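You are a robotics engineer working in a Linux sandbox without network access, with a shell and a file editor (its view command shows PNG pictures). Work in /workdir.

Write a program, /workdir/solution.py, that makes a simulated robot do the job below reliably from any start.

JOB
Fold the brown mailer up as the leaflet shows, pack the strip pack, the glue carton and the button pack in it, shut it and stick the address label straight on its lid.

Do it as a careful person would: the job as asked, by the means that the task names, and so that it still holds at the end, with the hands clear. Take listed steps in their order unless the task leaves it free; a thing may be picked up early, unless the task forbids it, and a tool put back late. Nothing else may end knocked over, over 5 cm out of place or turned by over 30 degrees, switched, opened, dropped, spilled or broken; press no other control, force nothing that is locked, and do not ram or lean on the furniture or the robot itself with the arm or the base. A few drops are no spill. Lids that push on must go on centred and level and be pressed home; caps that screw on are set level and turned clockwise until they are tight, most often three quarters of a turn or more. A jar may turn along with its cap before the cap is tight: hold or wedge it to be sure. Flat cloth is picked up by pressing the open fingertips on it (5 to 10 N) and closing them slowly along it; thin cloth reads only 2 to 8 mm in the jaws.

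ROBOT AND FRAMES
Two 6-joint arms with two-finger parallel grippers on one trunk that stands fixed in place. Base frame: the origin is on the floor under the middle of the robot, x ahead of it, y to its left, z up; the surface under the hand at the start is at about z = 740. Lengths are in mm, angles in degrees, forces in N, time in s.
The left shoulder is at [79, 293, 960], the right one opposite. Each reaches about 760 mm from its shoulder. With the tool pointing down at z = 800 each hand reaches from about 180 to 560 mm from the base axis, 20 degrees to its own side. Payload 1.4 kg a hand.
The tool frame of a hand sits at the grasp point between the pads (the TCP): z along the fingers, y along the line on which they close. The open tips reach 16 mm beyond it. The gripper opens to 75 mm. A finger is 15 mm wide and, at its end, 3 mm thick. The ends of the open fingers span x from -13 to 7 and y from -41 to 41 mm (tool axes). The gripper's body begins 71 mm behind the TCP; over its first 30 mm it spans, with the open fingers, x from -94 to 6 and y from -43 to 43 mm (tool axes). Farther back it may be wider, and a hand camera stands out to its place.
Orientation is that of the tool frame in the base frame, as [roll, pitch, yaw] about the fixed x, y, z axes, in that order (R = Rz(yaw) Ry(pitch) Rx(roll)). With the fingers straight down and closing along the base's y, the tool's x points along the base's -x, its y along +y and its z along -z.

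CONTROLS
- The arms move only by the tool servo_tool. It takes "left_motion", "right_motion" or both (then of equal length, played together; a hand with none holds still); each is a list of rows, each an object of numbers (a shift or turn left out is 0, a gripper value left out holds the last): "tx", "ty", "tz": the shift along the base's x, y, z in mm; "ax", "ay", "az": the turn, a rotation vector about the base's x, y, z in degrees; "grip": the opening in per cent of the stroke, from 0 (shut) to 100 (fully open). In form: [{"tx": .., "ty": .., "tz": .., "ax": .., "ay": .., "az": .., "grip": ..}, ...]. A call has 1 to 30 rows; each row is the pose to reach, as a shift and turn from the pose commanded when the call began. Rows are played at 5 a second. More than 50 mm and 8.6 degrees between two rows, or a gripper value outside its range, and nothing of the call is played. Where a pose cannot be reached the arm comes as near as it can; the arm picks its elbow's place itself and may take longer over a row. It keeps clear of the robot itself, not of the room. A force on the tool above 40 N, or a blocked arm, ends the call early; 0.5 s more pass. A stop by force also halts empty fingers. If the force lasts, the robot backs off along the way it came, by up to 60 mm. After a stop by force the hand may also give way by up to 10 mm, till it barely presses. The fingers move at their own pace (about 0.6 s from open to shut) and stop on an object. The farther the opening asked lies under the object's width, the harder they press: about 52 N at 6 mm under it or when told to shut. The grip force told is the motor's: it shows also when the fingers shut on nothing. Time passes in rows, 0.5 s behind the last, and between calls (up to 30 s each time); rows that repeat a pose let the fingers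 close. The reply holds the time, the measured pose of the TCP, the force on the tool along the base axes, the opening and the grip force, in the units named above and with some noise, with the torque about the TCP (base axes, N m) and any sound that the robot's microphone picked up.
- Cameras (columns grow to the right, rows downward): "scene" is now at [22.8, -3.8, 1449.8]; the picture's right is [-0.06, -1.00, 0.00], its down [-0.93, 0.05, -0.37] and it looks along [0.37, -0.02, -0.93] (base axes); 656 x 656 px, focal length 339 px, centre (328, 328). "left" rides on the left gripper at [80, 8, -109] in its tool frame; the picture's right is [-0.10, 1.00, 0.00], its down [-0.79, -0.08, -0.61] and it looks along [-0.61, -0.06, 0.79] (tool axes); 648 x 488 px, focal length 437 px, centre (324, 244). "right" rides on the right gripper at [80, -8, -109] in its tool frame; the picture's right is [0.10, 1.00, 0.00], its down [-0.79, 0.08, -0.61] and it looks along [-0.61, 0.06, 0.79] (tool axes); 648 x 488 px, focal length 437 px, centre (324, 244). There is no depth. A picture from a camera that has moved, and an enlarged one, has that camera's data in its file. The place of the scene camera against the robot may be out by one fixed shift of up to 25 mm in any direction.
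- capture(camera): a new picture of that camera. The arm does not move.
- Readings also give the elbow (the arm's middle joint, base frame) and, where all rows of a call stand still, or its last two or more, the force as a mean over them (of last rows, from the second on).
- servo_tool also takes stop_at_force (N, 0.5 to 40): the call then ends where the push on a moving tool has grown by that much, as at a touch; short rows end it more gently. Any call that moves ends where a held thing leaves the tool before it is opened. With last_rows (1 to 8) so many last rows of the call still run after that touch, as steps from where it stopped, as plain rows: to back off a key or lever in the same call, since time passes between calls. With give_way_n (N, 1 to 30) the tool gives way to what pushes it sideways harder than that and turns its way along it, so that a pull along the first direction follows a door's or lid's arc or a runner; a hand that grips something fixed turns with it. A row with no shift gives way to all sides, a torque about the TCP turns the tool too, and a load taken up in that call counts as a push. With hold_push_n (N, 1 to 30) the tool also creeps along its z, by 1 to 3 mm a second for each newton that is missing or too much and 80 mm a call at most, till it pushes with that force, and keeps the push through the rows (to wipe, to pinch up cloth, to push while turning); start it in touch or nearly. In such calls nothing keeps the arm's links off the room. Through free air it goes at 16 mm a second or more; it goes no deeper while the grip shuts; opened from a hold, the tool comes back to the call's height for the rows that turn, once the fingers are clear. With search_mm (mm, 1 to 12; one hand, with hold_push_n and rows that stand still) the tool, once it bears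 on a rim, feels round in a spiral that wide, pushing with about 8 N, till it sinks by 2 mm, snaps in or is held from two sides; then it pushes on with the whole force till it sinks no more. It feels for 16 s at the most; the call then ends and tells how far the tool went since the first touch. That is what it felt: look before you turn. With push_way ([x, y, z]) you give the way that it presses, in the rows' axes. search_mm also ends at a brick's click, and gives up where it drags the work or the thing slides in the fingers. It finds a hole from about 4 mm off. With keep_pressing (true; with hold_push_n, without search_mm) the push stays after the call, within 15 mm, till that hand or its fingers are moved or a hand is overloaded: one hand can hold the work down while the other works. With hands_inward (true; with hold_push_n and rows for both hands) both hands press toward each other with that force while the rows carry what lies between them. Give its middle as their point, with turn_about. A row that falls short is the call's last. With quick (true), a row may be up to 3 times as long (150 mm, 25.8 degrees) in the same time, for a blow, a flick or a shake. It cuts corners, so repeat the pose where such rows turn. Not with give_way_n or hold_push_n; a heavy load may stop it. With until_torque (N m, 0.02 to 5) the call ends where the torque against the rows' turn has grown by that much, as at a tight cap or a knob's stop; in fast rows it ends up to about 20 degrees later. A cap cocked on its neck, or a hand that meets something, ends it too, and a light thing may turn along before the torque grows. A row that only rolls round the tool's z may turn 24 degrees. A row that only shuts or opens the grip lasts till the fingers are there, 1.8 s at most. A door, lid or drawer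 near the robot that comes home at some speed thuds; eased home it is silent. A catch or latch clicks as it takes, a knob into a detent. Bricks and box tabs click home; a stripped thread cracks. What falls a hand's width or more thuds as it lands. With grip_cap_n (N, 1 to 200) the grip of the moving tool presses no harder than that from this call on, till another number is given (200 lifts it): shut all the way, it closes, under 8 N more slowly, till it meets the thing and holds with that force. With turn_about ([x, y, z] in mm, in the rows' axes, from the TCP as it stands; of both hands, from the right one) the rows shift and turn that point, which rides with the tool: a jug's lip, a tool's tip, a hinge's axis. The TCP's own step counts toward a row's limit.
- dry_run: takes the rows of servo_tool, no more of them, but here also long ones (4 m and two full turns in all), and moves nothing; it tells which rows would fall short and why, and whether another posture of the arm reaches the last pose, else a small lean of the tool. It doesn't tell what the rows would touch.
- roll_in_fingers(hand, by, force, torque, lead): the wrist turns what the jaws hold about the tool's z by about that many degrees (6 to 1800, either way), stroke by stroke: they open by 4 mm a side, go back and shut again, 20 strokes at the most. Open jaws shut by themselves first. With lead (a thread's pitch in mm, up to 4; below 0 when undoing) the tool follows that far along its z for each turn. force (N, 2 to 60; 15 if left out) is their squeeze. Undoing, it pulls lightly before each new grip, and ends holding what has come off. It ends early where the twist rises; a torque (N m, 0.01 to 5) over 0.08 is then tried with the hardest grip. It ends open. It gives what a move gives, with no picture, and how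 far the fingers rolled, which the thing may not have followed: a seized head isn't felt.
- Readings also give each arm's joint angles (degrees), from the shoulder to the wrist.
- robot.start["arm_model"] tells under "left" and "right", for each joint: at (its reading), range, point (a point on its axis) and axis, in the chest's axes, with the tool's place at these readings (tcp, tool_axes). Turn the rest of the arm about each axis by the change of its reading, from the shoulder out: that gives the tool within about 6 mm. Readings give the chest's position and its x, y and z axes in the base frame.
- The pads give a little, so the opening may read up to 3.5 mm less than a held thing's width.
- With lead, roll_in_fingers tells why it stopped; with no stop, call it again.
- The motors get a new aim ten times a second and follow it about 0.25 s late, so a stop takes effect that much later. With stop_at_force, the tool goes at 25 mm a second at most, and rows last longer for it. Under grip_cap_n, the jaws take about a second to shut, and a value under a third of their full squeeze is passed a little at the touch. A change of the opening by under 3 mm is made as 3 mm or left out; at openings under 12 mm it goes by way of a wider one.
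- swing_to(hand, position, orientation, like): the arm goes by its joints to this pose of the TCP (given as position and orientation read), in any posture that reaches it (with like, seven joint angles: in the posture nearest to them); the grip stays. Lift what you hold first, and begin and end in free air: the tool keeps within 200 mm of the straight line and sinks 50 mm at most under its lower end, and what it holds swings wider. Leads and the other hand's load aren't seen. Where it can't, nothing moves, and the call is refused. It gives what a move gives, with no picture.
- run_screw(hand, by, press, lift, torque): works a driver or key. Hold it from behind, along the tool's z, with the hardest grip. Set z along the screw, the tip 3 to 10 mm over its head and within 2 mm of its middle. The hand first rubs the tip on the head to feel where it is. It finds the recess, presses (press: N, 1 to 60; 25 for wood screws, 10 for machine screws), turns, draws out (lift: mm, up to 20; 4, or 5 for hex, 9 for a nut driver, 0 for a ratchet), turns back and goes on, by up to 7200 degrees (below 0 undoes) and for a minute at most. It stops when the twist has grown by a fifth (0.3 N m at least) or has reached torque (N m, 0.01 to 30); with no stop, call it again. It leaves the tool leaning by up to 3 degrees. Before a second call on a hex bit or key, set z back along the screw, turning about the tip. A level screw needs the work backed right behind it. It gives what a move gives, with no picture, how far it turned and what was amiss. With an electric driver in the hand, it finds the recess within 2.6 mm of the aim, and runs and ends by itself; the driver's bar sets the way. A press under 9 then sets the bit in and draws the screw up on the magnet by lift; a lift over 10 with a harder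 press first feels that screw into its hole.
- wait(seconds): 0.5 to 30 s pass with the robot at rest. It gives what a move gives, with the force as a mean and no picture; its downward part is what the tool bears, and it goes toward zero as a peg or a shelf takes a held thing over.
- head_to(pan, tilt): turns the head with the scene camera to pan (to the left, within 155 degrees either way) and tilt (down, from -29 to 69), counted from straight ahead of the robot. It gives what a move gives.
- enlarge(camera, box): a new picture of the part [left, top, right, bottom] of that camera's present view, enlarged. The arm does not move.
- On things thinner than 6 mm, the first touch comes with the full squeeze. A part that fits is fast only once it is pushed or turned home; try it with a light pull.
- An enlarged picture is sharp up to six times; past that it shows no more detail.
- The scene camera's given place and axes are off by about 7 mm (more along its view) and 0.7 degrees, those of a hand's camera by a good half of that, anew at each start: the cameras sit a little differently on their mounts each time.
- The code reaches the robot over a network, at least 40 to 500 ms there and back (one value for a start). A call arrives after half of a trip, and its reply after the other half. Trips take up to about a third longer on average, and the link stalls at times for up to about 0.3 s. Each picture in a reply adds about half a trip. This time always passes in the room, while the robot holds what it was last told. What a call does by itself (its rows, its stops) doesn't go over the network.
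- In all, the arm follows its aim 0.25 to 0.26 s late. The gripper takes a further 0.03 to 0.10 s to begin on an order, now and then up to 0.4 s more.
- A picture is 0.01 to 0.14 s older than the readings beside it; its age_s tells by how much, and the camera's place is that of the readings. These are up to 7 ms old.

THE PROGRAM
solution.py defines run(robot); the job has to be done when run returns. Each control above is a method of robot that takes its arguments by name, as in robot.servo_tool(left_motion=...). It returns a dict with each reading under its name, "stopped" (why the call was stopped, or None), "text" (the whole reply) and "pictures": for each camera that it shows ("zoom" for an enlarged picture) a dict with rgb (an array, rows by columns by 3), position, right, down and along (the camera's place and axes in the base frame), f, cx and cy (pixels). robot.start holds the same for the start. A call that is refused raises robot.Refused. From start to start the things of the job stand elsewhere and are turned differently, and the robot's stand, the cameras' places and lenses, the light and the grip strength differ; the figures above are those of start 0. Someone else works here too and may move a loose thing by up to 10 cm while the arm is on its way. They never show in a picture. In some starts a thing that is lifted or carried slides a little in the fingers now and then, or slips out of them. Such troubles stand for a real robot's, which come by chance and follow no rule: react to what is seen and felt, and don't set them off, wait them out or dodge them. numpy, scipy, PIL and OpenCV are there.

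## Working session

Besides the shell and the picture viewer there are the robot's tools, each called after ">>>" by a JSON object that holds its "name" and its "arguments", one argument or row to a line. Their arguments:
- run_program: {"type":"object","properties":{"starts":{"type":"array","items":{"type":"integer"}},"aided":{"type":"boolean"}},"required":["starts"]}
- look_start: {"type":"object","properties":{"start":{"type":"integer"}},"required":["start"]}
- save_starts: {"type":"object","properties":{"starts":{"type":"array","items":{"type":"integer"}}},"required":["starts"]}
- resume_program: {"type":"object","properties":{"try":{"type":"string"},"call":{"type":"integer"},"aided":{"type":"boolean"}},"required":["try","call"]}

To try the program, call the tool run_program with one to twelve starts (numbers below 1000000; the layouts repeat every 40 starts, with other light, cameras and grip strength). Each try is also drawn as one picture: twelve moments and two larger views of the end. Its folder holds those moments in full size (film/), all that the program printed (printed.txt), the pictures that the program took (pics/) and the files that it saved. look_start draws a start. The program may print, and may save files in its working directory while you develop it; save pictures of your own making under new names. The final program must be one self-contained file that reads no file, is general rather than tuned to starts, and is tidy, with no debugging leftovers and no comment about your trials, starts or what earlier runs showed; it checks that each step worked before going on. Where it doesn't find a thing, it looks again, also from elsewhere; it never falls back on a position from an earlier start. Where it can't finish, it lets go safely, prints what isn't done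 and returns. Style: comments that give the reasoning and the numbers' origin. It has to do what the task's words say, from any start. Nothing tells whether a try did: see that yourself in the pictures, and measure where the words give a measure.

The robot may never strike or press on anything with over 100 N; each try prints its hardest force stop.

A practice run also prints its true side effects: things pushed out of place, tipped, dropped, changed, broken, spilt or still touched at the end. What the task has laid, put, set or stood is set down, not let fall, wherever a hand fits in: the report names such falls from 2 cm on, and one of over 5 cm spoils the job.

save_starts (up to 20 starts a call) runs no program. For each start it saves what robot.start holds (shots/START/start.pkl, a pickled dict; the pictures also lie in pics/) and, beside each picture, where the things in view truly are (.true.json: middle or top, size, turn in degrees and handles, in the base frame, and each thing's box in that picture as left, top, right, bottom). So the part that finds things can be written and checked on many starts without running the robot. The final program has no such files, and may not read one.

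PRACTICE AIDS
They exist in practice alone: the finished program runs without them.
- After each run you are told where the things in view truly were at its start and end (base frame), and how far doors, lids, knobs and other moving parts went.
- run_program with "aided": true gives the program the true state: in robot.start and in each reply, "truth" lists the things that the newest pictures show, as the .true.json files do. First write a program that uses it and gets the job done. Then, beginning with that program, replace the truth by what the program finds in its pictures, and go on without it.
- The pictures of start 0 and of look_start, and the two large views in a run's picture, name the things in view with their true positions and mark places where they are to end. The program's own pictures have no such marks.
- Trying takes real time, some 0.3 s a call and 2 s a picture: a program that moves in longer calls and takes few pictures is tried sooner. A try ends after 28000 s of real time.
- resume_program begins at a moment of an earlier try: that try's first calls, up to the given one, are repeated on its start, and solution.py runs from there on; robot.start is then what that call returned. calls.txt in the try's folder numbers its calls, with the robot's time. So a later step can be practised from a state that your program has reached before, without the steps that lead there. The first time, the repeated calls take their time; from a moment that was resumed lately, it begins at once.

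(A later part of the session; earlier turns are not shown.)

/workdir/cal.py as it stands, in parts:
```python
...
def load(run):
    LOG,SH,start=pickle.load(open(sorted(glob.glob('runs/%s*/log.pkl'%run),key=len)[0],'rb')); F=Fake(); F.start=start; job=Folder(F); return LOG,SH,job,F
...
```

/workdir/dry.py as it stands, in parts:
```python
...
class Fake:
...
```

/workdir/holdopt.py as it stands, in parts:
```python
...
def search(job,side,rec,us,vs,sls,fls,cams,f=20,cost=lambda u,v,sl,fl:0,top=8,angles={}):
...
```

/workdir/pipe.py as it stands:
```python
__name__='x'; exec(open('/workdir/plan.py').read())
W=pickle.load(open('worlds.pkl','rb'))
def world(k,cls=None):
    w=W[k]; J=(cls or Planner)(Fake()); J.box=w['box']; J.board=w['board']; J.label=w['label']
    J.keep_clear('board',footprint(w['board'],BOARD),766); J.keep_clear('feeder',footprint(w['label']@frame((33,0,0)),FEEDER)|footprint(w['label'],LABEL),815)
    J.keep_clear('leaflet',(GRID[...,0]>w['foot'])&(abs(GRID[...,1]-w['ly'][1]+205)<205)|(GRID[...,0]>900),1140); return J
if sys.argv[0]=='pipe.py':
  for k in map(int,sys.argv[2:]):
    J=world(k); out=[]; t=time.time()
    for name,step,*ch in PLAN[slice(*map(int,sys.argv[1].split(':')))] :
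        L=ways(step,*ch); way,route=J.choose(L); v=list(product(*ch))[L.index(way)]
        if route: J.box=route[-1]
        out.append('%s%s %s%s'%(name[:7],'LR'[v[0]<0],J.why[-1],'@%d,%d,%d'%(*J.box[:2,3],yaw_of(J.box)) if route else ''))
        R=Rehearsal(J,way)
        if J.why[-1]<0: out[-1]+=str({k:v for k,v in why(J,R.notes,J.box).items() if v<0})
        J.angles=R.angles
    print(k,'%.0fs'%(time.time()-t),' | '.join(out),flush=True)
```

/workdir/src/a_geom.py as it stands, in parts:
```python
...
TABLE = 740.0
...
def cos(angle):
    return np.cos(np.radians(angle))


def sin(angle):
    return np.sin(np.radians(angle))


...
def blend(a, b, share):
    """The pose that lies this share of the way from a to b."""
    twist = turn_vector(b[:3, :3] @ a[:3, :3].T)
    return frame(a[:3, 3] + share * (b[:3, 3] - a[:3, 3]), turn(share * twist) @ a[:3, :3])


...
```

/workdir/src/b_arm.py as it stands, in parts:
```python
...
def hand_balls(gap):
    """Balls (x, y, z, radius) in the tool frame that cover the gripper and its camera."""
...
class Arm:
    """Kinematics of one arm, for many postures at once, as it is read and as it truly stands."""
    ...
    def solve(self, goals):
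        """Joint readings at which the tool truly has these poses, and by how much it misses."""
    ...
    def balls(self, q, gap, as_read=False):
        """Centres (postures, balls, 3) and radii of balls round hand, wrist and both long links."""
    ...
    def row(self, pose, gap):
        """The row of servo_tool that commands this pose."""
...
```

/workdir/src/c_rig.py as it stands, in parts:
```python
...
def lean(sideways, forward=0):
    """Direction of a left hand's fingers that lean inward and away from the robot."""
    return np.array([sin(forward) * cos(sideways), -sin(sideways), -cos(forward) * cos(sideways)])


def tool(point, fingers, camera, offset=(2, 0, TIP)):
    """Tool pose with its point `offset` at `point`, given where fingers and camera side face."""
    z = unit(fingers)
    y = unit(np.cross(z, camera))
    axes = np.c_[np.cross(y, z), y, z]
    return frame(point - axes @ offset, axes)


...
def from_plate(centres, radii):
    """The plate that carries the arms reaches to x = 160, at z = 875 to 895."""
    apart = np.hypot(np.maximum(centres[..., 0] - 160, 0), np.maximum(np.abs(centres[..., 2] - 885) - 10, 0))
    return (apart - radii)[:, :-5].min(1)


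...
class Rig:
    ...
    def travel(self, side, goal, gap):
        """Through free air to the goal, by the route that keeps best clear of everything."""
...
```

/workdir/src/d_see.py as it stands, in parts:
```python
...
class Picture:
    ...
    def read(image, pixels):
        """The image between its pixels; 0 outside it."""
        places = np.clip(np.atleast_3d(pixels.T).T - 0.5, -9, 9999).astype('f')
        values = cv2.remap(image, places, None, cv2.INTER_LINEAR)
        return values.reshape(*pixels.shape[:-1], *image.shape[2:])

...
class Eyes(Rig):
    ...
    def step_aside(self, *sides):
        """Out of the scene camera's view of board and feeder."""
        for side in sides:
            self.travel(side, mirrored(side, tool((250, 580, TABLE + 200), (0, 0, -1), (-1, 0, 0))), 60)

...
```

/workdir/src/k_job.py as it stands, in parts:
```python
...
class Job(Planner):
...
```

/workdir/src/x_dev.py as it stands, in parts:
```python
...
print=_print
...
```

```bash
cd /workdir && cat src/h_plan.py src/k_job.py src/x_dev.py mk.sh dev/f1.py dev/f2.py
```

```text
# ---------------------------------------------------------------- choosing where a step is done

class Rehearsal(Folder):
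    """Goes through a step without the robot and notes, in the mailer's frame, where the hands go."""

    def __init__(self, rig, step):
        self.robot, self.reading, self.arms = None, rig.reading, rig.arms
        self.box, self.angles = np.eye(4), dict(rig.angles)
        self.hands = {}     # side: (pose, gap, force)
        self.notes = []     # (side, hands, angles)
        step(self)

    def pose(self, side):
        return self.hands[side][0]

    actual = pose

    def follow(self, side, poses, gap=None, force=(0, 0, 0)):
        for pose, width, push in zip(poses, np.broadcast_to(gap, len(poses)), np.broadcast_to(force, (len(poses), 3))):
            self.hands[side] = (pose, self.hands[side][1] if width is None else width, push)
            # Poses near to one that is noted add nothing.
            if all(rows_needed(pose, hands[side][0], 30, 10) > 1 or norm(push - hands[side][2]) > 6
                   or hands.get(-side) is not self.hands.get(-side) for s, hands, _ in self.notes if s == side):
                self.notes.append((side, dict(self.hands), dict(self.angles)))

    def travel(self, side, goal, gap):
        self.follow(side, [goal], gap)

    def stay(self, side, gap=None, force=(0, 0, 0), rows=2):
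        self.follow(side, [self.pose(side)], gap, force)

    def park(self, *sides):
        for side in sides:
            self.hands.pop(side, None)

    def skip(self, *_, **__):
        pass

    squeeze = look = expect = skip


class Planner(Folder):

    def margins(self, note, places):
        """For each place of the mailer, the millimetres to spare at this moment of a rehearsal."""
        side, hands, angles = note
        margins, true, ordered = {}, {}, {}
        for s, (pose, gap, force) in hands.items():
            arm = self.arms[s]
            q, miss = arm.solve(places @ pose)
            wound = q + arm.wind(q, places[:, :3, :3] @ force)
            true[s], ordered[s] = arm.balls(q, gap), arm.balls(wound, gap, as_read=True)
            if s == side:
                # A degree counts like 3 mm. A nearly straight elbow is hard to steer.
                margins['joints'] = np.where(miss > 1, -10 - miss, 3 * np.minimum(
                    np.minimum(q - arm.limits[0] - (4, 4, 22, 4, 4, 4), arm.limits[1] - 4 - q).min(1),
                    np.minimum(wound - arm.limits[0], arm.limits[1] - wound).min(1) + 4))
        centres, radii = true[side]
        margins.update({name: gap - 10 for name, gap in self.surroundings(centres, radii).items()})
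        wrist = (centres[:, -12:] - places[:, None, :3, 3]) @ places[:, :3, :3]
        margins['wrist'] = from_mailer(wrist, radii[-12:], angles)
        # The robot itself refuses commands that come too near its plate or its other arm.
        margins['commanded plate'] = from_plate(*ordered[side]) - 12
        if len(hands) == 2:
            margins['arm'] = between(*true.values()) - 10
            margins['commanded arm'] = between(*ordered.values()) - 28
        return margins

    def spare(self, notes, places, least=-10):
        """The least margin of a whole rehearsal at each place; hopeless places drop out early."""
        spare = np.full(len(places), np.inf)
        for k in np.random.default_rng(0).permutation(len(notes)):
            alive = np.flatnonzero(spare > least)
            if len(alive):
                worst = np.min(list(self.margins(notes[k], places[alive]).values()), 0)
                spare[alive] = np.minimum(spare[alive], worst)
        return spare

    def clearance(self, places):
        """Of the mailer in these places from the things round it."""
        angles = self.angles if self.angles.get('back', 0) > 45 else {}
        points = np.vstack([carry(pose, at_height(along_edges(PANELS[name][3], 20)[0], 0))
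                            for name, pose in panel_frames(np.eye(4), angles).items()])
        points = points @ places[:, :3, :3].transpose(0, 2, 1) + places[:, None, :3, 3]
        return np.min([np.hypot(on_map(distances, points), np.maximum(points[..., 2] - top, 0)).min(1)
                       for distances, top in self.obstacles.values()], 0)

    def within_reach(self):
        """A grid of places round the mailer's, their clearance, and in how many steps over the grid
        the mailer can be slid there without touching anything."""
        x, y = self.box[:2, 3]
        turns = np.arange(-130, 131, 4) - 2
        turns = turns[(np.abs(yaw_of(self.box) + turns) < 36) | (turns * (yaw_of(self.box) + turns) <= 0)]
        xs, ys = (np.arange(-n, n + 1) * step for n, step in ((15, 10), (22, 15)))
        xs, ys = xs[np.abs(x + xs - 385) < 105], ys[np.abs(y + ys) < 270]
        xs, ys = np.union1d(xs, 0), np.union1d(ys, 0)
        places = np.array([[[flat(0, 0, yaw_of(self.box) + a)]] for a in turns]) + np.array(
            [[frame((x + dx, y + dy, 0)) - np.eye(4) for dy in ys] for dx in xs])
        clear = np.array([self.clearance(layer.reshape(-1, 4, 4)) for layer in places]).reshape(places.shape[:3])
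        reached = (turns == 0)[:, None, None] & (xs == 0)[:, None] & (ys == 0)
        free = clear >= min(10, clear[reached][0])
        steps = np.where(reached, 0, np.inf)
        for count in range(1, 60):
            reached = binary_dilation(reached, np.ones((3, 3, 3))) & free
            steps[reached & np.isinf(steps)] = count
        return places, clear, steps

    def choose(self, ways):
        """The way of doing a step and the mailer's place for it: (way, places to pass through)."""
        rehearsals = [Rehearsal(self, way).notes for way in ways]
        here = [self.spare(notes, self.box[None], -np.inf)[0] for notes in rehearsals]
        # The mailer drifts in some steps, so it needs room round it too.
        best = (min(max(here), self.clearance(self.box[None])[0] - 18) + 8, ways[np.argmax(here)], None); self.why=(int(best[0]-8),)
        if best[0] < 11:
            places, clear, steps = self.within_reach()
            sparse = np.zeros(steps.shape, bool)
            sparse[::2, ::2, ::2] = True
            cells = np.argwhere(sparse & np.isfinite(steps) & (np.abs(places[..., 1, 0]) < sin(34)))
            index = tuple(cells.T)
            # Short ways are better, and so is the middle, where most steps can be done.
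            cost = (0.2 * steps[index] + norm(places[index][:, :2, 3] - (400, 0), axis=1) / 40
                    + 10 * np.abs(places[index][:, 1, 0]))
            for way, notes in zip(ways, rehearsals):
                spare = np.minimum(self.spare(notes, places[index], max(best[0], -10)), clear[index] - 18)
                score = np.minimum(spare, 18 + spare / 10) - cost + cost.min()
                if score.max() > best[0]:
                    best = (score.max(), way, cells[score.argmax()]); self.why=(int(max(here)),int(spare[score.argmax()]))
        route = []
        cell = best[2]
        while cell is not None and steps[tuple(cell)] > 0:
            route.insert(0, places[tuple(cell)])
            near = np.argwhere(steps == steps[tuple(cell)] - 1)
            near = near[np.abs(near - cell).max(1) == 1]
            cell = near[np.argmax(np.minimum(clear[tuple(near.T)], 30) - norm(near - np.argwhere(steps == 0), axis=1))]
        return best[1], route

    def bring(self, ways):
        """Choose the way of doing a step, and slide the mailer to where that can be done."""
        way, route = self.choose(ways)
        notes = Rehearsal(self, way).notes
        enough = min(10, self.spare(notes, route[-1][None], -np.inf)[0] - 8) if route else None
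        for _ in range(8 if route else 0):
            # Straight legs of 110 mm and 30 degrees at most, as far along the route as is free.
            least = min(10, *self.clearance(np.array([self.box, *route]))) - 3
            for k, goal in enumerate(route[1:]):
                leg = np.array([blend(self.box, goal, share) for share in np.linspace(0, 1, 8)])
                if rows_needed(self.box, goal, 110, 30) > 1 or self.clearance(leg).min() < least:
                    route = route[k:]
                    break
            else:
                route = route[-1:]
            in_hand = [s for s in SIDES if self.rolled(s) and self.angles.get('lid', 0) < 30]
            self.shift(in_hand, route[0]) if in_hand else self.drag(route[0])
            self.park(*SIDES)
            self.look(); print('   leg',np.r_[route[0][:2,3],yaw_of(route[0])],np.r_[self.box[:2,3],yaw_of(self.box)])
            if len(route) == 1 and (rows_needed(self.box, route[0], 9, 3) <= 1
                                    or self.spare(notes, self.box[None], -np.inf)[0] > enough):
                break
        return way

    def shift(self, sides, goal):
        """Slide the mailer by a rolled wall."""
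        def spare(grip):
            notes = Rehearsal(self, lambda rig: rig.take_wall(*grip)).notes
            return self.spare(notes, np.array([self.box, goal]), -np.inf).min()

        s, forward, u = max(((s, *how) for s in sides for how in ((22, -5), (35, -15))), key=spare)
        self.take_wall(s, forward, u)
        grip, self.box = inv(self.box) @ self.pose(s), goal
        self.line(s, goal @ grip, 12)
        self.leave_wall(s)

    def drag(self, goal, press=10):
        """Slide the mailer under the fingertips of both hands, on the spots that suit best."""
        # The card follows the fingers only after some 8 mm, and then by nine tenths of their way.
        count = rows_needed(self.box, goal, 8, 2.5)
        shares = np.linspace(0, 1.1 + 1 / count, count + 2)
        self.angles['tilt'] = 0
        way = [blend(self.box, goal, share) for share in shares]
        top = 74 if self.angles.get('lid', 0) > 80 else CARD
        level = [(pose, PANELS[name][3]) for name, pose in panel_frames(np.eye(4), self.angles).items()
                 if abs(pose[2, 2]) > cos(6)]

        def on_card(place, point):
            around = carry(inv(place), point) + at_height(rectangle(24, 24), 0)
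            return np.min([slab_distance(*panel, CARD, around) for panel in level], 0).max() < 5

        def fingertip(side, point):
            forward = ramp(point[0], (380, 10), (620, 40))
            return mirrored(side, tool(point * (1, side, 1), lean(5, forward), (-0.3, 1, 0)))

        spots = np.array([(u, s * v, top) for u in (-100, -30, 0, 105, 205) for v in (60, 150, 220) for s in SIDES
                          if on_card(self.box, carry(self.box, (u, s * v, top)))
                          and on_card(goal, carry(way[-1], (u, s * v, top)))])
        worth, balls = {}, {}
        for side, arm in self.arms.items():
            worth[side] = np.full(len(spots), 25.0)
            for place, fingers in ((self.box, self.box), (goal, way[-1])):
                poses = np.array([fingertip(side, point) for point in carry(fingers, spots)])
                notes = [(side, {side: (inv(place) @ pose, 0, np.array([0, 0, -press]))}, self.angles) for pose in poses]
                centres, radii = balls[side, place is goal] = arm.balls(arm.solve(poses)[0], 0)
                # Raised by 25 mm, the hand must be clear of the mailer as well.
                worth[side] = np.min([worth[side], [self.spare([note], place[None], -np.inf)[0] for note in notes],
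                                      from_mailer(carry(inv(place), centres + (0, 0, 25)), radii, self.angles)], 0)
        pairs = np.array(list(product(range(len(spots)), repeat=2)))
        apart = np.min([between(*((balls[side, end][0][picks], radii) for side, picks in zip(SIDES, pairs.T)))
                        for end in (False, True)], 0)
        # Spots far apart steer the turn best.
        score = (np.min([worth[LEFT][pairs[:, 0]], worth[RIGHT][pairs[:, 1]], apart - 45], 0)
                 + np.minimum(norm(spots[pairs[:, 0]] - spots[pairs[:, 1]], axis=1), 300) / 30)
        self.expect(len(spots) and score.max() > 0, 'the hands cannot reach the mailer to slide it')
        paths = [[fingertip(side, carry(place, spot)) for place in way]
                 for side, spot in zip(SIDES, spots[pairs[score.argmax()]])]; print('   spots',spots[pairs[score.argmax()]].ravel(),int(score.max()))
        for side, path in zip(SIDES, paths):
            self.travel(side, raised(path[0], 45), 0)
            self.line(side, path[0], 8)
            self.stay(side, force=(0, 0, -press))
        # The table's friction is about 0.45.
        forces = [[press * (0.45 * unit((path[-1] - path[0])[:3, 3]) - (0, 0, 1))] for path in paths]
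        self.play(SIDES, [self.arms[side].solve(path[1:])[0] for side, path in zip(SIDES, paths)], force=forces)
        self.box = goal
        self.play(SIDES, [self.arms[side].solve([raised(path[-1], z) for z in (0, 10, 20, 35)])[0]
                          for side, path in zip(SIDES, paths)])


# ---------------------------------------------------------------- the job

def ways(step, *choices):
    """Every way of calling a step with one value from each of the choices."""
    return [partial(lambda values, rig: step(rig, *values), values) for values in product(*choices)]


class Job(Planner):

    def withdraw(self):
        """After a mishap: let go, and back away along the fingers and upward."""
        for side, arm in self.arms.items():
            if self.pose(side)[2, 3] < TABLE + 250 and rows_needed(self.pose(side), self.parked(side), 60, 30) > 1:
                try:
                    self.stay(side, gap=max(self.gap(side), 24), rows=3)
                    self.play(side, arm.solve([raised(backed(self.pose(side), 10 * k), 8 * k) for k in range(1, 7)])[0])
                except Failed as trouble:
                    print('While backing away:', trouble)

    def work(self, what, done, creases, step, *choices):
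        """Do a step until the scene camera shows it done."""
        for _ in range(4):
            if done():
                return
            try:
                way = self.bring(ways(step, *choices)); print('==',self.reading['t'],what,way.args[0],self.why)
                way(self)
            except Failed as trouble:
                print(f'{what}: {trouble}'); dev_trouble(self)
                self.withdraw()
            self.park(*SIDES)
            self.look(*creases)
        self.expect(done(), f'{what} did not work')

    def bend(self, name, least, step, *choices):
        self.work(f'Folding {name}', lambda: self.angles.get(name, 0) > least, [name], step, *choices)

    def start(self):
        self.calibrate(self.survey())
        self.picture()
        self.map_obstacles()

    def fold(self):
        twists = [(10, -28), (15, -45)]
        self.bend('back', 9, Folder.crease_back, SIDES, (8,))
        self.bend('front', 12, Folder.crease_front, SIDES, twists[:1], (0, 25))
        self.bend('back', 65, Folder.raise_lid, SIDES, twists, (0, 20), (4, 14))
        self.bend('front', 65, Folder.fold_front, SIDES, [(18, 57), (10, 75)], [72])
        for s, wall in product(SIDES, ('back', 'front')):
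            self.bend((wall + ' ear', s), 65, Folder.fold_ear, [s], [wall])
        self.bend('back', 80, Folder.straighten_back, SIDES)
        for s in SIDES:
            self.work('Rolling a side wall', lambda: self.rolled(s), [('outer', s), ('top', s), ('inner', s)],
                      Folder.fold_side, [s], [(78, 28)], (-40,), (8, 20))

    def close(self):
        for s in SIDES:
            self.bend(('wing', s), 80, Folder.fold_wing, [s])
        self.bend('tuck', 30, Folder.fold_tuck, SIDES)
        self.bend('lid', 85, Folder.shut, SIDES)


# ================= development hooks (not part of the final program)
import pickle, os, re
JOB=[None]
np.set_printoptions(precision=1,suppress=True,linewidth=200)
TN={'front wall':'front','back wall':'back','lid':'lid','tuck flap':'tuck'}
for _s,_n in ((1,'left'),(-1,'right')):
    for _a,_b in (('front ear','front ear'),('back ear','back ear'),('lid wing','wing'),('outer wall','outer'),('wall top','top'),('inner wall','inner')): TN[_n+' '+_a]=(_b,_s)
def short(k): return k if isinstance(k,str) else 'LR'[k[1]<0]+''.join(w[:1 if ' ' in k[0] else 3] for w in k[0].split())
def truth_state(truth):
    d={t['name'].replace('brown mailer','').strip():t for t in truth or []}; ang={TN[k]:t['now'] for k,t in d.items() if k in TN}
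    A=[];B=[]
    if '' in d: A.append((0,0)); B.append(d['']['centre'][:2])
    for k,t in d.items():
        if k in TN and PANELS[TN[k]][0]=='floor': A.append(PANELS[TN[k]][1]); B.append(t['pivot'][:2])
    if len(A)<2: return None,ang,d
    A=np.array(A,float)@[1,1j]; B=np.array(B,float)@[1,1j]; r=np.sum((B-B.mean())*np.conj(A-A.mean())); r/=abs(r); c=B.mean()-r*A.mean()
    return flat(c.real,c.imag,np.degrees(np.angle(r))),ang,d
def tell(job,label='',side=None,off=(2,0,16)):
    if type(job.robot).__name__ in('Fake','NoneType'): return
    M,ang,d=truth_state(job.reading.get('truth')); last=job.__dict__.setdefault('told',{}); s=''
    if side: s=str(job.box[:3,:3].T@(carry(job.actual(side),off)-carry(job.pose(side),off)))
    if job.holder: s+=' F%.0f'%norm(job.reading[job.arms[job.holder[0]].name+'_force'])
    if M is not None:
        p=np.r_[M[:2,3],yaw_of(M),d.get('',{}).get('tilt',0)]
        if np.abs(p-last.get('p',1e3)).max()>1: s+=' box'+str(p); last['p']=p
    for k,a in ang.items():
        if abs(a-last.get(k,0))>1.5: s+=' %s=%.0f'%(short(k),a); last[k]=a
    TELL.append('%.0f %s %s'%(job.reading['t'],label,s))
STATES={}; BIG={}
def keep(job):
    JOB[0]=job
    if 't' in job.reading:
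        st={k:v for k,v in job.__dict__.items() if k not in('robot','reading','overview','obstacles') and not callable(v)}
        big=(job.__dict__.get('overview'),dict(job.obstacles)); key=(id(big[0]),*[id(v) for v in big[1].values()]); BIG.setdefault(key,big)
        STATES[job.reading['t']]=(pickle.dumps(st),BIG[key])
def _play(self,*a,_p=Rig.play,**k):
    "play" in self.__dict__ or keep(self)
    try: return _p(self,*a,**k)
    finally:
        "play" in self.__dict__ or keep(self)
Rig.play=_play
def _send(self,goals,_s=Rig.send,**k):
    od={s:a.ordered for s,a in self.arms.items()}
    try: return _s(self,goals,**k)
    finally:
        note_truth(self)
        if 'left_force' in self.reading: self.devi=[(od[s]-a.joints(self.reading)).round().astype(int).tolist() for s,a in self.arms.items()]+[np.round(self.reading[a.name+'_force']).astype(int).tolist() for a in self.arms.values()]
        for l in self.reading.get('text','').split('\n'):
            if re.search('sound|heard|click|thud|left the tool',l): TELL.append('  !! %s %s'%(self.reading['t'],l[:70]))
Rig.send=_send
def back(robot,run,t=None,cls=None):
    import glob
    S=pickle.load(open(glob.glob('/workdir/runs/%s*/states.pkl'%run)[0],'rb')); t=robot.start['t'] if type(robot).__name__!='Fake' else t or max(S)
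    k=max(x for x in S if x<t+.2); assert t-k<2.5,(k,t)
    cls=cls or Job; job=cls.__new__(cls); job.__dict__.update(pickle.loads(S[k][0])); job.overview,job.obstacles=S[k][1][0],dict(S[k][1][1]); job.robot=robot; job.reading=robot.start; job.told={}; JOB[0]=job; return job
import sys as _sys
for _c in [v for v in list(globals().values()) if isinstance(v,type) and v.__module__==__name__]:
    _c.__module__='sol'
_m=type(_sys)('sol'); _m.__dict__.update(globals()); _sys.modules['sol']=_m
def run(robot):
    import traceback
    try: trial(robot)
    except Exception as e:
        print('FAILED',repr(e),[f.lineno for f in traceback.extract_tb(e.__traceback__)][1:])
        if 'stopped' in repr(e): print(JOB[0].reading['stopped'],[l for l in JOB[0].reading['text'].split('\n') if not re.match(r'(left|right)_(pos|ori|ft|el|gr|fin)|chest|head|t:',l)])
    if JOB[0]: keep(JOB[0])
    pickle.dump(STATES,open('states.pkl','wb')); pickle.dump(LOOKS,open('looks.pkl','wb')); open('tell.txt','w').write('\n'.join(TELL)); print('cpu %.0f'%time.process_time())
def thing(job,name):
    for t in job.reading.get('truth') or []:
        if t['name']==name: return t
def told(job,name):
    t=thing(job,name); print('   ',name,t and (t['centre'],t['size'],t['yaw'],t.get('tilt'),t.get('foot_top_z')))
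def zoom(job,point,half=45):
    if type(job.robot).__name__ in('Fake','NoneType'): return
    p=job.__dict__.get('scene') or job.robot.capture(camera='scene')['pictures']['scene']; job.scene={k:v for k,v in p.items() if k!='rgb'}
    c=np.array([p['right'],p['down'],p['along']])@(np.array(point)-p['position']); u,v=c[:2]/c[2]*p['f']+[p['cx'],p['cy']]
    job.reading=dict(job.reading,truth=job.robot.enlarge(camera='scene',box=[int(u-half),int(v-half),int(u+half),int(v+half)]).get('truth'))
LOOKS=[]; TELL=[]
def note_truth(job):
    M,ang,d=truth_state(job.reading.get('truth')); T=job.__dict__.setdefault('true',dict(M=None,angles={},when={}))
    T['angles'].update(ang); T['when'].update({k:job.reading['t'] for k in ang})
    if M is None and '' in d:
        N=flat(*d['']['centre'][:2],d['']['yaw']+90)
        if T['M'] is None or rows_needed(T['M'],N,2.5,1.2)>1: M=N
    if M is not None: T['M']=M; T['tilt']=d.get('',{}).get('tilt',0)
def dev_trouble(job): print('   ',job.reading['t'],(job.reading.get('stopped') or '')[:75],job.__dict__.get('devi'),[l[:150] for l in job.reading.get('text','').split('\n') if 'short' in l][:1])
def _print(*a,_p=print):
    TELL.append(' '.join(map(str,a))); str(a[0]).startswith(('   ','==')) or _p(*a)
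print=_print
def aided_look(job,*creases):
    if type(job.robot).__name__=='Fake': return
    pts=np.vstack([carry(F,at_height(PANELS[n][3],0)) for n,F in panel_frames(job.box,job.angles).items()])
    pts=np.vstack([pts+(dx,dy,0) for dx in(-45,45) for dy in(-45,45)])
    got=[]; en=job.robot.enlarge
    class R:
        def enlarge(s,**k): got.append(en(**k)); return got[0]
    rb,job.robot=job.robot,R(); p=job.picture(around=pts); job.robot=rb
    job.reading=dict(job.reading,truth=got[0]['truth']); note_truth(job); M,ang=job.true['M'],job.true['angles']
    if not hasattr(job,'offset'): job.offset=job.box@inv(M)
    before=(job.box,dict(job.angles)); miss=[short(k) for k in creases if k not in ang]
    if M is not None: job.box=job.offset@M
    job.angles.update(ang); job.angles['tilt']=job.true['tilt']; shot=got[0]['pictures']['zoom']
    LOOKS.append(dict(t=job.reading['t'],creases=creases,before=before,box=job.box,angles=dict(job.angles),when=dict(job.true['when']),pose=p.pose,clear=cv2.imencode('.png',(255*p.clear).astype('u1'))[1],
        shot=dict(shot,rgb=cv2.imencode('.png',shot['rgb'])[1]),card=job.card,tilt=job.true['tilt']))
    print('   %.0f'%job.reading['t'],np.r_[job.box[:2,3],yaw_of(job.box)],' '.join('%s=%.0f'%(short(k),a) for k,a in ang.items() if abs(a-before[1].get(k,0))>3 or k in creases),'MISSING %s'%miss if miss or M is None else '')
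cd /workdir; cat src/[a-w]_*.py src/x_dev.py dev/$1.py > solution.py

Eyes.look=aided_look
def trial(robot):
    job=Job(robot); job.start(); job.look(); job.fold(); job.close()
Eyes.look=aided_look
def trial(robot):
    job=back(robot,'071_start36'); s=1; radius=FLOOR_U+139; gap=60
    job.hold(-s,108,35,lean(30,10),(-0.3,1,0),20); tell(job,'hold',-s)
    first=True
    for tilt,P,down,step in [(8,9,2,1.2),(8,9,5,1.2),(14,9,5,1.2),(20,9,5,1.2),(14,6,4,1.2),(14,12,5,1.2),(14,9,5,3),(3,9,5,1.2)]:
        def at(a,out=0,up=0):
            return pad((FLOOR_U-radius*cos(a)-out,55,radius*sin(a)+up),lean(.5*a,tilt-.6*a),OUTWARD,gap,(1,0,0))
        if first: job.reach(s,at(0,10,25),gap)
        else: job.slide(s,at(0,14,20),8)
        first=False
        job.slide(s,at(0,8),6); job.stay(s,force=(0,0,-down),rows=2)
        def rep():
            M,ang,d=truth_state(job.reading['truth']); p=carry(inv(job.box)@job.actual(s),(2,gap/2,16)); q=carry(inv(job.box)@job.actual(s),(2,-gap/2,16)); p=min(p,q,key=lambda v:v[0])
            return '[u%.1f z%.1f edge%.1f]'%(p[0],p[2],radius*sin(ang.get('back',0)))
        out=rep()
        job.stroke(s,[at(0,0,-1)]*3,force=[(P*k/3,-.3*P*k/3,-down) for k in(1,2,3)]); out+=rep()
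        F=lambda a:P*np.array([cos(a),-.3,-sin(a)])+min(a/8,1.5)*np.array([sin(a),0,cos(a)])
        arc=span(0,10,step)[1:]; job.stroke(s,[at(a) for a in arc],force=[F(a) for a in arc]); out+=rep()
        job.stay(s,force=F(10),rows=5); out+=rep()
        job.slide(s,at(6,20,6),8)
        print(tilt,P,down,step,out,np.round(truth_state(job.reading['truth'])[1].get('back'),1)); tell(job,'',s)
    print(TELL[-1])
```

View /workdir/start0/pics/000_scene.png

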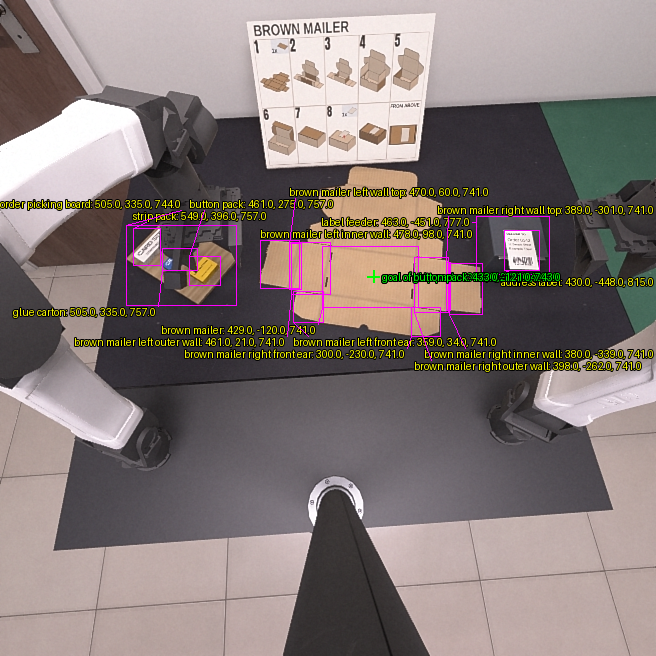

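```bash
cd /workdir && cat tl.py && ls runs | tail -5 && python3 tl.py 073_start26 100 330 | cut -c1-170 | head -70
```

```text
import sys,glob
# tl.py RUN_startS [t0 t1]: summary lines, or all lines between two times
import re
L=open(glob.glob('/workdir/runs/%s/tell.txt'%sys.argv[1])[0]).read().split('\n')
if len(sys.argv)==2: print('\n'.join(l[:150] for l in L if not re.match(r'\d|   spots|   leg|  !!',l)))
else:
    t=0
    for l in L:
        m=re.match(r'[ =!]*(\d+)',l); t=int(m[1]) if m else t
        if int(sys.argv[2])<=t<=int(sys.argv[3]): print(l[:140])
071_start36
072_start36
073_start10
073_start26
073_start36
   142 [407.1 -27.2   7.7]  
   spots [ -30.   150.     2.8 -100.  -150.     2.8] 35
   204 [367.1   5.9  15. ]  
   leg [367.1   2.8  15.7] [367.1   5.9  15. ]
== 204.5 Folding back (-1, 8) (14, 17)
210 hold [-7.2  5.2 -4.6] F26 box[362.1   5.9  15.7   0. ]
219 push [ 2.3  1.4 -0.1] F22
222 up [ 2.5  1.4 -5.8] F22 box[364.    6.4  15.5  12. ] back=12 front=6
225 up [70.  21.2  3.7] F23 box[362.    5.6  15.5   0. ] back=0 front=-0
227 up [ 58.5  12.5 -14.4] F24
231 off  F26
   243 [367.4   5.6  14.7] back=0 
== 242.7 Folding back (-1, 8) (16,)
250 hold [-8.8  4.7 -6.1] F26
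259 push [3.2 1.2 0.1] F24
262 up [ 8.3  4.6 -5.4] F26
264 up [71.1 22.   4.1] F23
267 up [ 59.4  12.4 -13.8] F24
271 off  F26
   282 [368.1   5.3  14.9] back=0 
== 282.2 Folding back (-1, 8) (17,)
290 hold [-8.3  3.8 -4.8] F25 box[363.    5.2  15.6   0. ]
298 push [3.  2.3 0.3] F22
301 up [ 2.3  2.  -6.2] F23 box[364.4   5.6  15.7  12. ] back=12 front=6
304 up [69.6 20.4  3.9] F23 box[363.    5.   15.6   0. ] back=0 front=-0
306 up [ 59.7  13.5 -13.4] F24
311 off  F26
   322 [368.1   4.9  15. ] back=0 
== 321.7 Folding back (-1, 8) (17,)
328 hold [-7.8  4.8 -6. ] F25
```

```bash
cd /workdir && python3 tl.py 073_start10 | cut -c1-260 | head -40; cat rp.py tb.py
```

```text
   130 [307.7 -26.7 -30.1]  
   185 [349.4 -55.7 -13.2]  
== 185.0 Folding back (1, 8) (-12, 7)
Folding back: an arm was stopped on its way
    197.0  [[0, 5, 2, -5, 1, -1], [0, 7, 4, 8, 3, -1], [-2, 6, 4], [-1, -1, 26]] ["left hand out of reach, approached as far as the arm can: row 1 (ro
While backing away: an arm was stopped on its way
   209 [317.5 -73.2 -15.5] back=0 
Folding back: an arm was stopped on its way
    225.9  [[-1, 3, 3, -2, -2, 0], [3, -13, -4, -1, -5, -10], [-1, 0, 19], [1, 1, 14]] ["right hand out of reach, approached as far as the arm can: ro
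   239 [317.5 -73.4 -16.1] back=-0 
   273 [337.4 -67.4 -18.2]  
== 273.2 Folding back (1, 8) (-16, 10)
Folding back: an arm was stopped on its way
    284.4 stopped in row 19 (left hand): the arm was blocked (arm near the robot's bo [[9, 2, -1, -2, 1, -2], [0, 8, 3, 12, 4, -1], [3, -2, -3], [-2, 
   298 [341.4 -65.4 -18.2] back=0 
== 298.1 Folding back (1, 8) (7,)
Folding back: an arm was stopped on its way
    309.6  [[2, 4, -1, -2, 2, -2], [0, 7, 4, 6, 3, -1], [-2, 6, 2], [-5, -1, 36]] ["left hand out of reach, approached as far as the arm can: row 19 (
While backing away: an arm was stopped on its way
   321 [342.4 -66.4 -18.2] back=-0 
FAILED Failed('Folding back did not work') [1613, 1487, 1478, 1475, 398]
__name__='x'; import sys; exec(open('/workdir/pipe.py').read())
def at(run,t):
    J=back(Fake(),run,t); J.actual=J.pose; J.gap=lambda s:3; J.look=lambda *a:None; return J
exec(open('/workdir/pipe.py').read())
def tab(step,angles,*choices,**k):
    J=Planner(Fake()); J.angles=angles
    for v in product(*choices):
        print(v); table(J,Rehearsal(J,lambda r:step(r,*v)).notes,**dict(dict(xs=range(320,481,40)),**k))
```

```bash
cd /workdir && cat dry.py | head -30; cat pipe.py | head -60; grep -n "out of reach" -r runs/073_start10/calls.txt | head -5; head -5 runs/073_start10/calls.txt; ls runs/073_start10
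```

```text
import os,sys; os.chdir('/workdir')
exec(open('solution.py').read())
keep=lambda job:None
class Fake:
    fake=1
    def __init__(s): s.start=pickle.load(open('shots/36/start.pkl','rb'))
    def servo_tool(s,**k): return dict(s.start,truth=[],stopped=None,text='')
    def wait(s,**k): return s.start
def watch(job,limit=8):
    job.actual=lambda s:job.arms[s].pose()
    play=job.play; log=[]
    for arm in job.arms.values():
        def order(q,f,arm=arm,o=arm.order):
            p=o(q,f); log.append(arm.ordered); return p
        arm.order=order
    def where(): return ([0]+[f.lineno for f in __import__('traceback').extract_stack() if f.name not in('follow','line','slide','stroke','<module>','hold','let_go','where','play2','stay','travel','reach','park')])[-1]
    def play2(side,q,gap=None,force=(0,0,0),miss=None):
        if not np.isscalar(side): return play(side,q,gap,force)
        q=np.array(q); A=job.arms[side]; B=job.arms[-side]; g=A.gap if gap is None else np.max(gap); del log[:]
        play(side,q,gap,force); c=np.array(log)
        r=job.room(side,q,g); aim=B.aim; B.aim=B.ordered; rc=job.room(side,c,g); B.aim=aim
        r['ARM']=rc['arm']; r['PLATE']=rc['plate']; L=A.limits; m=np.minimum(c-L[0],L[1]-c)
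        w={short(k):'%d@%d'%(v.min(),v.argmin()) for k,v in r.items() if v.min()<{'ARM':30,'PLATE':25,'arm':12,'plate':15,'table':-3}.get(k,limit if k in SHOW else 0) and k not in HIDE}
        bad=miss is not None and miss.max()>2
        if bad or m.min()<1.5 or w: print(where(),'LR'[side<0],len(q),'MISS %.0f@%d'%(miss.max(),miss.argmax()) if bad else '','J%d=%.0f@%d'%(m.min(0).argmin()+1,m.min(),m.min(1).argmin()) if m.min()<1.5 else '',w)
    def follow(side,poses,gap=None,force=(0,0,0)):
        q,miss=job.arms[side].solve(poses); play2(side,q,gap,force,miss)
    job.follow=follow; job.play=play2
SHOW=[]; HIDE=[]
def draw(job,size=330):
__name__='x'; exec(open('/workdir/plan.py').read())
W=pickle.load(open('worlds.pkl','rb'))
def world(k,cls=None):
    w=W[k]; J=(cls or Planner)(Fake()); J.box=w['box']; J.board=w['board']; J.label=w['label']
    J.keep_clear('board',footprint(w['board'],BOARD),766); J.keep_clear('feeder',footprint(w['label']@frame((33,0,0)),FEEDER)|footprint(w['label'],LABEL),815)
    J.keep_clear('leaflet',(GRID[...,0]>w['foot'])&(abs(GRID[...,1]-w['ly'][1]+205)<205)|(GRID[...,0]>900),1140); return J
if sys.argv[0]=='pipe.py':
  for k in map(int,sys.argv[2:]):
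    J=world(k); out=[]; t=time.time()
    for name,step,*ch in PLAN[slice(*map(int,sys.argv[1].split(':')))] :
        L=ways(step,*ch); way,route=J.choose(L); v=list(product(*ch))[L.index(way)]
        if route: J.box=route[-1]
        out.append('%s%s %s%s'%(name[:7],'LR'[v[0]<0],J.why[-1],'@%d,%d,%d'%(*J.box[:2,3],yaw_of(J.box)) if route else ''))
        R=Rehearsal(J,way)
        if J.why[-1]<0: out[-1]+=str({k:v for k,v in why(J,R.notes,J.box).items() if v<0})
        J.angles=R.angles
    print(k,'%.0fs'%(time.time()-t),' | '.join(out),flush=True)
1 3.8 s servo_tool
2 8.4 s servo_tool
3 9.5 s head_to
4 9.6 s capture
5 11.8 s enlarge
calls.txt
film
film.png
looks.pkl
pics
printed.txt
solution.py
states.pkl
tell.txt
```

```bash
cd /workdir && cat > dev/g1.py <<'E'
def trial(robot):
    job=Job(robot); dice=np.random.default_rng(1); out=[]
    job.step_aside(RIGHT)
    s=LEFT; arm=job.arms[s]
    for y0 in (60,200):
      job.travel(s,tool((420,y0,TABLE+120),lean(10,5),(-1,0.3,0)),40)
      n=0
      while n<220:
        sw,fw,b=dice.uniform((-5,-35,-20),(55,30,200))
        P=tool((dice.uniform(150,300),y0+dice.uniform(-130,130),TABLE+dice.uniform(0,90)),lean(sw,fw),(cos(b+60),sin(b+60),0))
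        path=[blend(arm.command,P,k) for k in np.linspace(0,1,12)]
        q,miss=arm.solve(path)
        if miss.max()>1: continue
        m=from_plate(*arm.balls(q,40,True))
        if not -50<m[-1]<45 or m.argmin()<9: continue
        r=robot.dry_run(left_motion=[arm.row(P,None)]); n+=1
        out.append((arm.command,P,q,{k:v for k,v in r.items() if k!='pictures'}))
        if n<4: print(m[-1],r['text'][:400])
    pickle.dump(out,open('dry.pkl','wb'))
E
sh mk.sh g1
```

```text
(no output)
```

>>> {"name": "run_program", "arguments": {
  "starts": [36],
  "aided": true
}}

```text
start 36: the program ran to its end; ended at 139 s after 443 calls; force stops 0; side effects: none; picture: runs/074_start36/film.png
truly, at the start (base frame, mm): brown mailer middle [365.0, -1.0, 741.0], turned -83.0 degrees; strip pack middle [617.0, 342.0, 757.0], turned -90.0 degrees; brown mailer inside top [369.0, 0.0, 743.0], turned -83.0 degrees; glue carton middle [542.0, 343.0, 757.0], turned -90.0 degrees; button pack middle [467.0, 343.0, 757.0], turned -90.0 degrees; address label middle [374.0, -343.0, 815.0], turned -82.0 degrees; brown mailer right front ear middle [280.0, -147.0, 741.0], turned to -0.0 degrees (shut 90.0, open 0.0); brown mailer right outer wall middle [382.0, -145.0, 741.0], turned to 0.0 degrees (shut 90.0, open 0.0); brown mailer front wall middle [263.0, -13.0, 741.0], turned to 0.0 degrees (shut 90.0, open 0.0); brown mailer right wall top middle [387.0, -184.0, 741.0], turned to 0.0 degrees (shut 90.0, open 0.0); brown mailer right inner wall middle [391.0, -223.0, 741.0], turned to 0.0 degrees (shut 90.0, open 0.0); brown mailer right back ear middle [482.0, -123.0, 741.0], turned to 0.0 degrees (shut 90.0, open 0.0); brown mailer back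 wall middle [467.0, 11.0, 741.0], turned to -0.0 degrees (shut 90.0, open 0.0); brown mailer left front ear middle [248.0, 121.0, 741.0], turned to -0.0 degrees (shut 90.0, open 0.0); label feeder middle [406.0, -338.0, 777.0], turned -82.0 degrees; brown mailer left outer wall middle [348.0, 143.0, 741.0], turned to 0.0 degrees (shut 90.0, open 0.0)
truly, at the end (base frame, mm): brown mailer middle [365.0, -1.0, 741.0], turned -83.0 degrees; strip pack middle [617.0, 342.0, 757.0], turned -90.0 degrees; brown mailer inside top [369.0, 0.0, 743.0], turned -83.0 degrees; glue carton middle [542.0, 343.0, 757.0], turned -90.0 degrees; button pack middle [467.0, 343.0, 757.0], turned -90.0 degrees; address label middle [374.0, -343.0, 815.0], turned -82.0 degrees; brown mailer left back ear middle [450.0, 145.0, 741.0], turned to 0.0 degrees (shut 90.0, open 0.0); brown mailer left wall top middle [343.0, 183.0, 741.0], turned to 0.0 degrees (shut 90.0, open 0.0); brown mailer left inner wall middle [338.0, 222.0, 741.0], turned to 0.0 degrees (shut 90.0, open 0.0); brown mailer left outer wall middle [348.0, 143.0, 741.0], turned to 0.0 degrees (shut 90.0, open 0.0); brown mailer left lid wing middle [554.0, 147.0, 741.0], turned to 0.0 degrees (shut 90.0, open 0.0); order picking board middle [542.0, 343.0, 744.0], turned -90.0 degrees; brown mailer left front ear middle [248.0, 121.0, 741.0], turned to -0.0 degrees (shut 90.0, open 0.0); brown mailer back wall middle [467.0, 11.0, 741.0], turned to -0.0 degrees (shut 90.0, open 0.0); brown mailer lid middle [568.0, 23.0, 741.0], turned to 0.0 degrees (shut 90.0, open 0.0); brown mailer front wall middle [263.0, -13.0, 741.0], turned to 0.0 degrees (shut 90.0, open 0.0)
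truly, parts that move: brown mailer right front ear turns from 90 (shut) to 0 (open) degrees: -0 at the start, -0 to -0 on the way, -0 at the end; brown mailer right outer wall turns from 90 (shut) to 0 (open) degrees: 0 at the start, 0 to 0 on the way, 0 at the end; brown mailer front wall turns from 90 (shut) to 0 (open) degrees: 0 at the start, 0 to 0 on the way, 0 at the end; brown mailer right wall top turns from 90 (shut) to 0 (open) degrees: 0 at the start, 0 to 0 on the way, 0 at the end; brown mailer right inner wall turns from 90 (shut) to 0 (open) degrees: 0 at the start, 0 to 0 on the way, 0 at the end; brown mailer right back ear turns from 90 (shut) to 0 (open) degrees: 0 at the start, 0 to 0 on the way, 0 at the end; brown mailer back wall turns from 90 (shut) to 0 (open) degrees: -0 at the start, -0 to -0 on the way, -0 at the end; brown mailer left front ear turns from 90 (shut) to 0 (open) degrees: -0 at the start, -0 to -0 on the way, -0 at the end
15.391880307984891 every row is in reach
-18.318259323642337 left hand would fall short: row 1 (row 1: the arm would meet the robot's body; short by 28.0 mm and 3.0 degrees; no clear posture reaches the last pose from here)
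-13.666214376516415 left hand would fall short: row 1 (row 1: the arm would meet the robot's body; short by 11.0 mm and 3.0 degrees; no clear posture reaches the last pose from here; it does with the tool turned by [-3.0, 14.0, -5.0] degrees about the base axes)
-11.871287618516362 left hand would fall short: row 1 (row 1: the arm would meet the robot's body; short by 25.0 mm and 3.0 degrees; no clear posture reaches the last pose from here; it does with the tool turned by [4.0, 11.0, -9.0] degrees about the base axes)
-3.55898264628801 left hand would fall short: row 1 (row 1: the arm would meet the robot's body; short by 67.0 mm and 14.0 degrees; no clear posture reaches the last pose from here)
-12.0 left hand would fall short: row 1 (row 1: the arm would meet the robot's body; short by 26.0 mm and 4.0 degrees; no clear posture reaches the last pose from here)
cpu 12
```

```bash
cd /workdir && cat > an6.py <<'E'
__name__='x'; exec(open('/workdir/pipe.py').read())
D=pickle.load(open('runs/074_start36/dry.pkl','rb')); arm=Arm(LEFT,Fake().start)
from collections import Counter
print(Counter(re.sub(r'[\d.]+','',d[3]['text']).split(';')[0][-45:] for d in D))
rows=[]
for C,P,q,r in D:
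    t=r['text']; m=re.search(r'short by ([\d.]+) mm',t)
    c,rad=arm.balls(q[-1:],40,True); ap=np.hypot(np.maximum(c[...,0]-160,0),np.maximum(np.abs(c[...,2]-885)-10,0))[0]-rad
    k=ap[:-5].argmin(); rows.append((ap[k],k,'body' in t,float(m[1]) if m else 0,*c[0,k],rad[k]))
R=np.array(rows); hb=hand_balls(40)
for k in np.unique(R[:,1]).astype(int):
    S=R[R[:,1]==k]; ok=S[S[:,2]==0,0]; no=S[S[:,2]==1,0]
    print(k,hb[k] if k<len(hb) else k-len(hb),len(S),'accepted min',np.sort(ok)[:4].round(),'refused max',np.sort(no)[-4:].round())
S=R[(R[:,2]==1)&(R[:,0]>8)]; print(S[np.argsort(-S[:,0])][:25].round())
E
python3 an6.py
```

```text
Counter({'every row is in reach': 235, "w  (row : the arm would meet the robot's body": 205})
0 [-82. -32. -63.  14.] 33 accepted min [-10.   4.   8.   9.] refused max [-4. -2.  2. 12.]
1 [-82. -11. -63.  14.] 1 accepted min [] refused max [-14.]
4 [-57. -32. -63.  14.] 3 accepted min [22.] refused max [-14. -14.]
7 [-57.  32. -63.  14.] 1 accepted min [] refused max [-14.]
8 [-31. -32. -63.  14.] 9 accepted min [41.] refused max [-14. -12.   2.   5.]
12 [ -6. -32. -63.  14.] 17 accepted min [-5. 32. 32. 41.] refused max [-11.  -1.  -0.   6.]
13 [ -6. -11. -63.  14.] 2 accepted min [] refused max [-14. -14.]
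14 [ -6.  11. -63.  14.] 5 accepted min [] refused max [-14.   1.   8.  16.]
15 [ -6.  32. -63.  14.] 24 accepted min [-13.  -2.   5.   7.] refused max [12. 15. 24. 30.]
16 [-44.   0. -95.  32.] 24 accepted min [] refused max [-6. -4.  1.  4.]
17 [ -44.    0. -125.   32.] 15 accepted min [2. 9.] refused max [-21. -18.  -5.  -0.]
18 [-80.   0. -90.  20.] 7 accepted min [] refused max [-12.  -5.  -4.  -2.]
19 [ -44.    0. -166.   40.] 14 accepted min [ 3. 14. 15. 15.] refused max [-40. -26. -24. -14.]
20 [  80.    0. -115.   20.] 230 accepted min [-20. -20. -20. -20.] refused max [29. 30. 38. 42.]
21 [  45.    0. -115.    9.] 6 accepted min [] refused max [ 6.  9. 13. 18.]
22 [  15.    0. -115.    9.] 4 accepted min [] refused max [ 1.  1.  7. 26.]
42 [  1. -26. -14.   6.] 3 accepted min [36. 38. 43.] refused max []
45 [ -1.5  28.5 -26.    8.5] 2 accepted min [28. 39.] refused max []
48 [ -1.5 -28.5 -26.    8.5] 3 accepted min [ 9. 23.] refused max [-1.]
52 [ -5.  32. -41.  12.] 5 accepted min [ 7. 23. 38.] refused max [-12.   8.]
53 [-73. -32. -41.  12.] 9 accepted min [-12.  -9.  -6.  -2.] refused max []
54 [-50.3 -32.  -41.   12. ] 5 accepted min [-3.] refused max [-12. -12. -12. -12.]
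55 [-27.7 -32.  -41.   12. ] 3 accepted min [25.] refused max [-12. -12.]
56 [ -5. -32. -41.  12.] 11 accepted min [-3. 11. 24. 26.] refused max [-12. -10.  16.]
59 2 4 accepted min [36. 36.] refused max [-33.  27.]
[[ 42.  20.   1.  13. 177. 263. 816.  20.]
 [ 38.  20.   1.   4. 183. 317. 822.  20.]
 [ 30.  15.   1.   5. 187. 362. 840.  14.]
 [ 30.  20.   1.  14. 175. 414. 827.  20.]
 [ 29.  20.   1.  28. 164. 384. 826.  20.]
 [ 28.  20.   1.  35. 158. 231. 827.  20.]
 [ 27.  59.   1.  52. 205. 146. 951.  45.]
 [ 26.  22.   1.  51. 188. 335. 854.   9.]
 [ 24.  15.   1.   6. 192. 207. 855.  14.]
 [ 22.  20.   1.  57. 134. 179. 833.  20.]
 [ 19.  20.   1.  41. 150. 240. 836.  20.]
 [ 18.  20.   1.  47. 144. 240. 837.  20.]
 [ 18.  21.   1.  44. 167. 191. 849.   9.]
 [ 18.  20.   1.  52. 137. 202. 837.  20.]
 [ 17.  20.   1.  31. 160. 308. 838.  20.]
 [ 16.  14.   1.  24. 180. 347. 853.  14.]
 [ 16.  56.   1.   3. 187. -68. 870.  12.]
 [ 15.  20.   1.  35. 153. 219. 840.  20.]
 [ 15.  15.   1.  28. 166.  56. 847.  14.]
 [ 14.  20.   1.  44. 137. 340. 841.  20.]
 [ 14.  20.   1.  41. 145. 249. 841.  20.]
 [ 13.  20.   1.   8. 164. -37. 928.  20.]
 [ 13.  21.   1.   4. 171. 306. 914.   9.]
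 [ 12.  15.   1.  11. 169. 199. 851.  14.]
 [ 12.   0.   1.  25. 151. 162. 849.  14.]]
```

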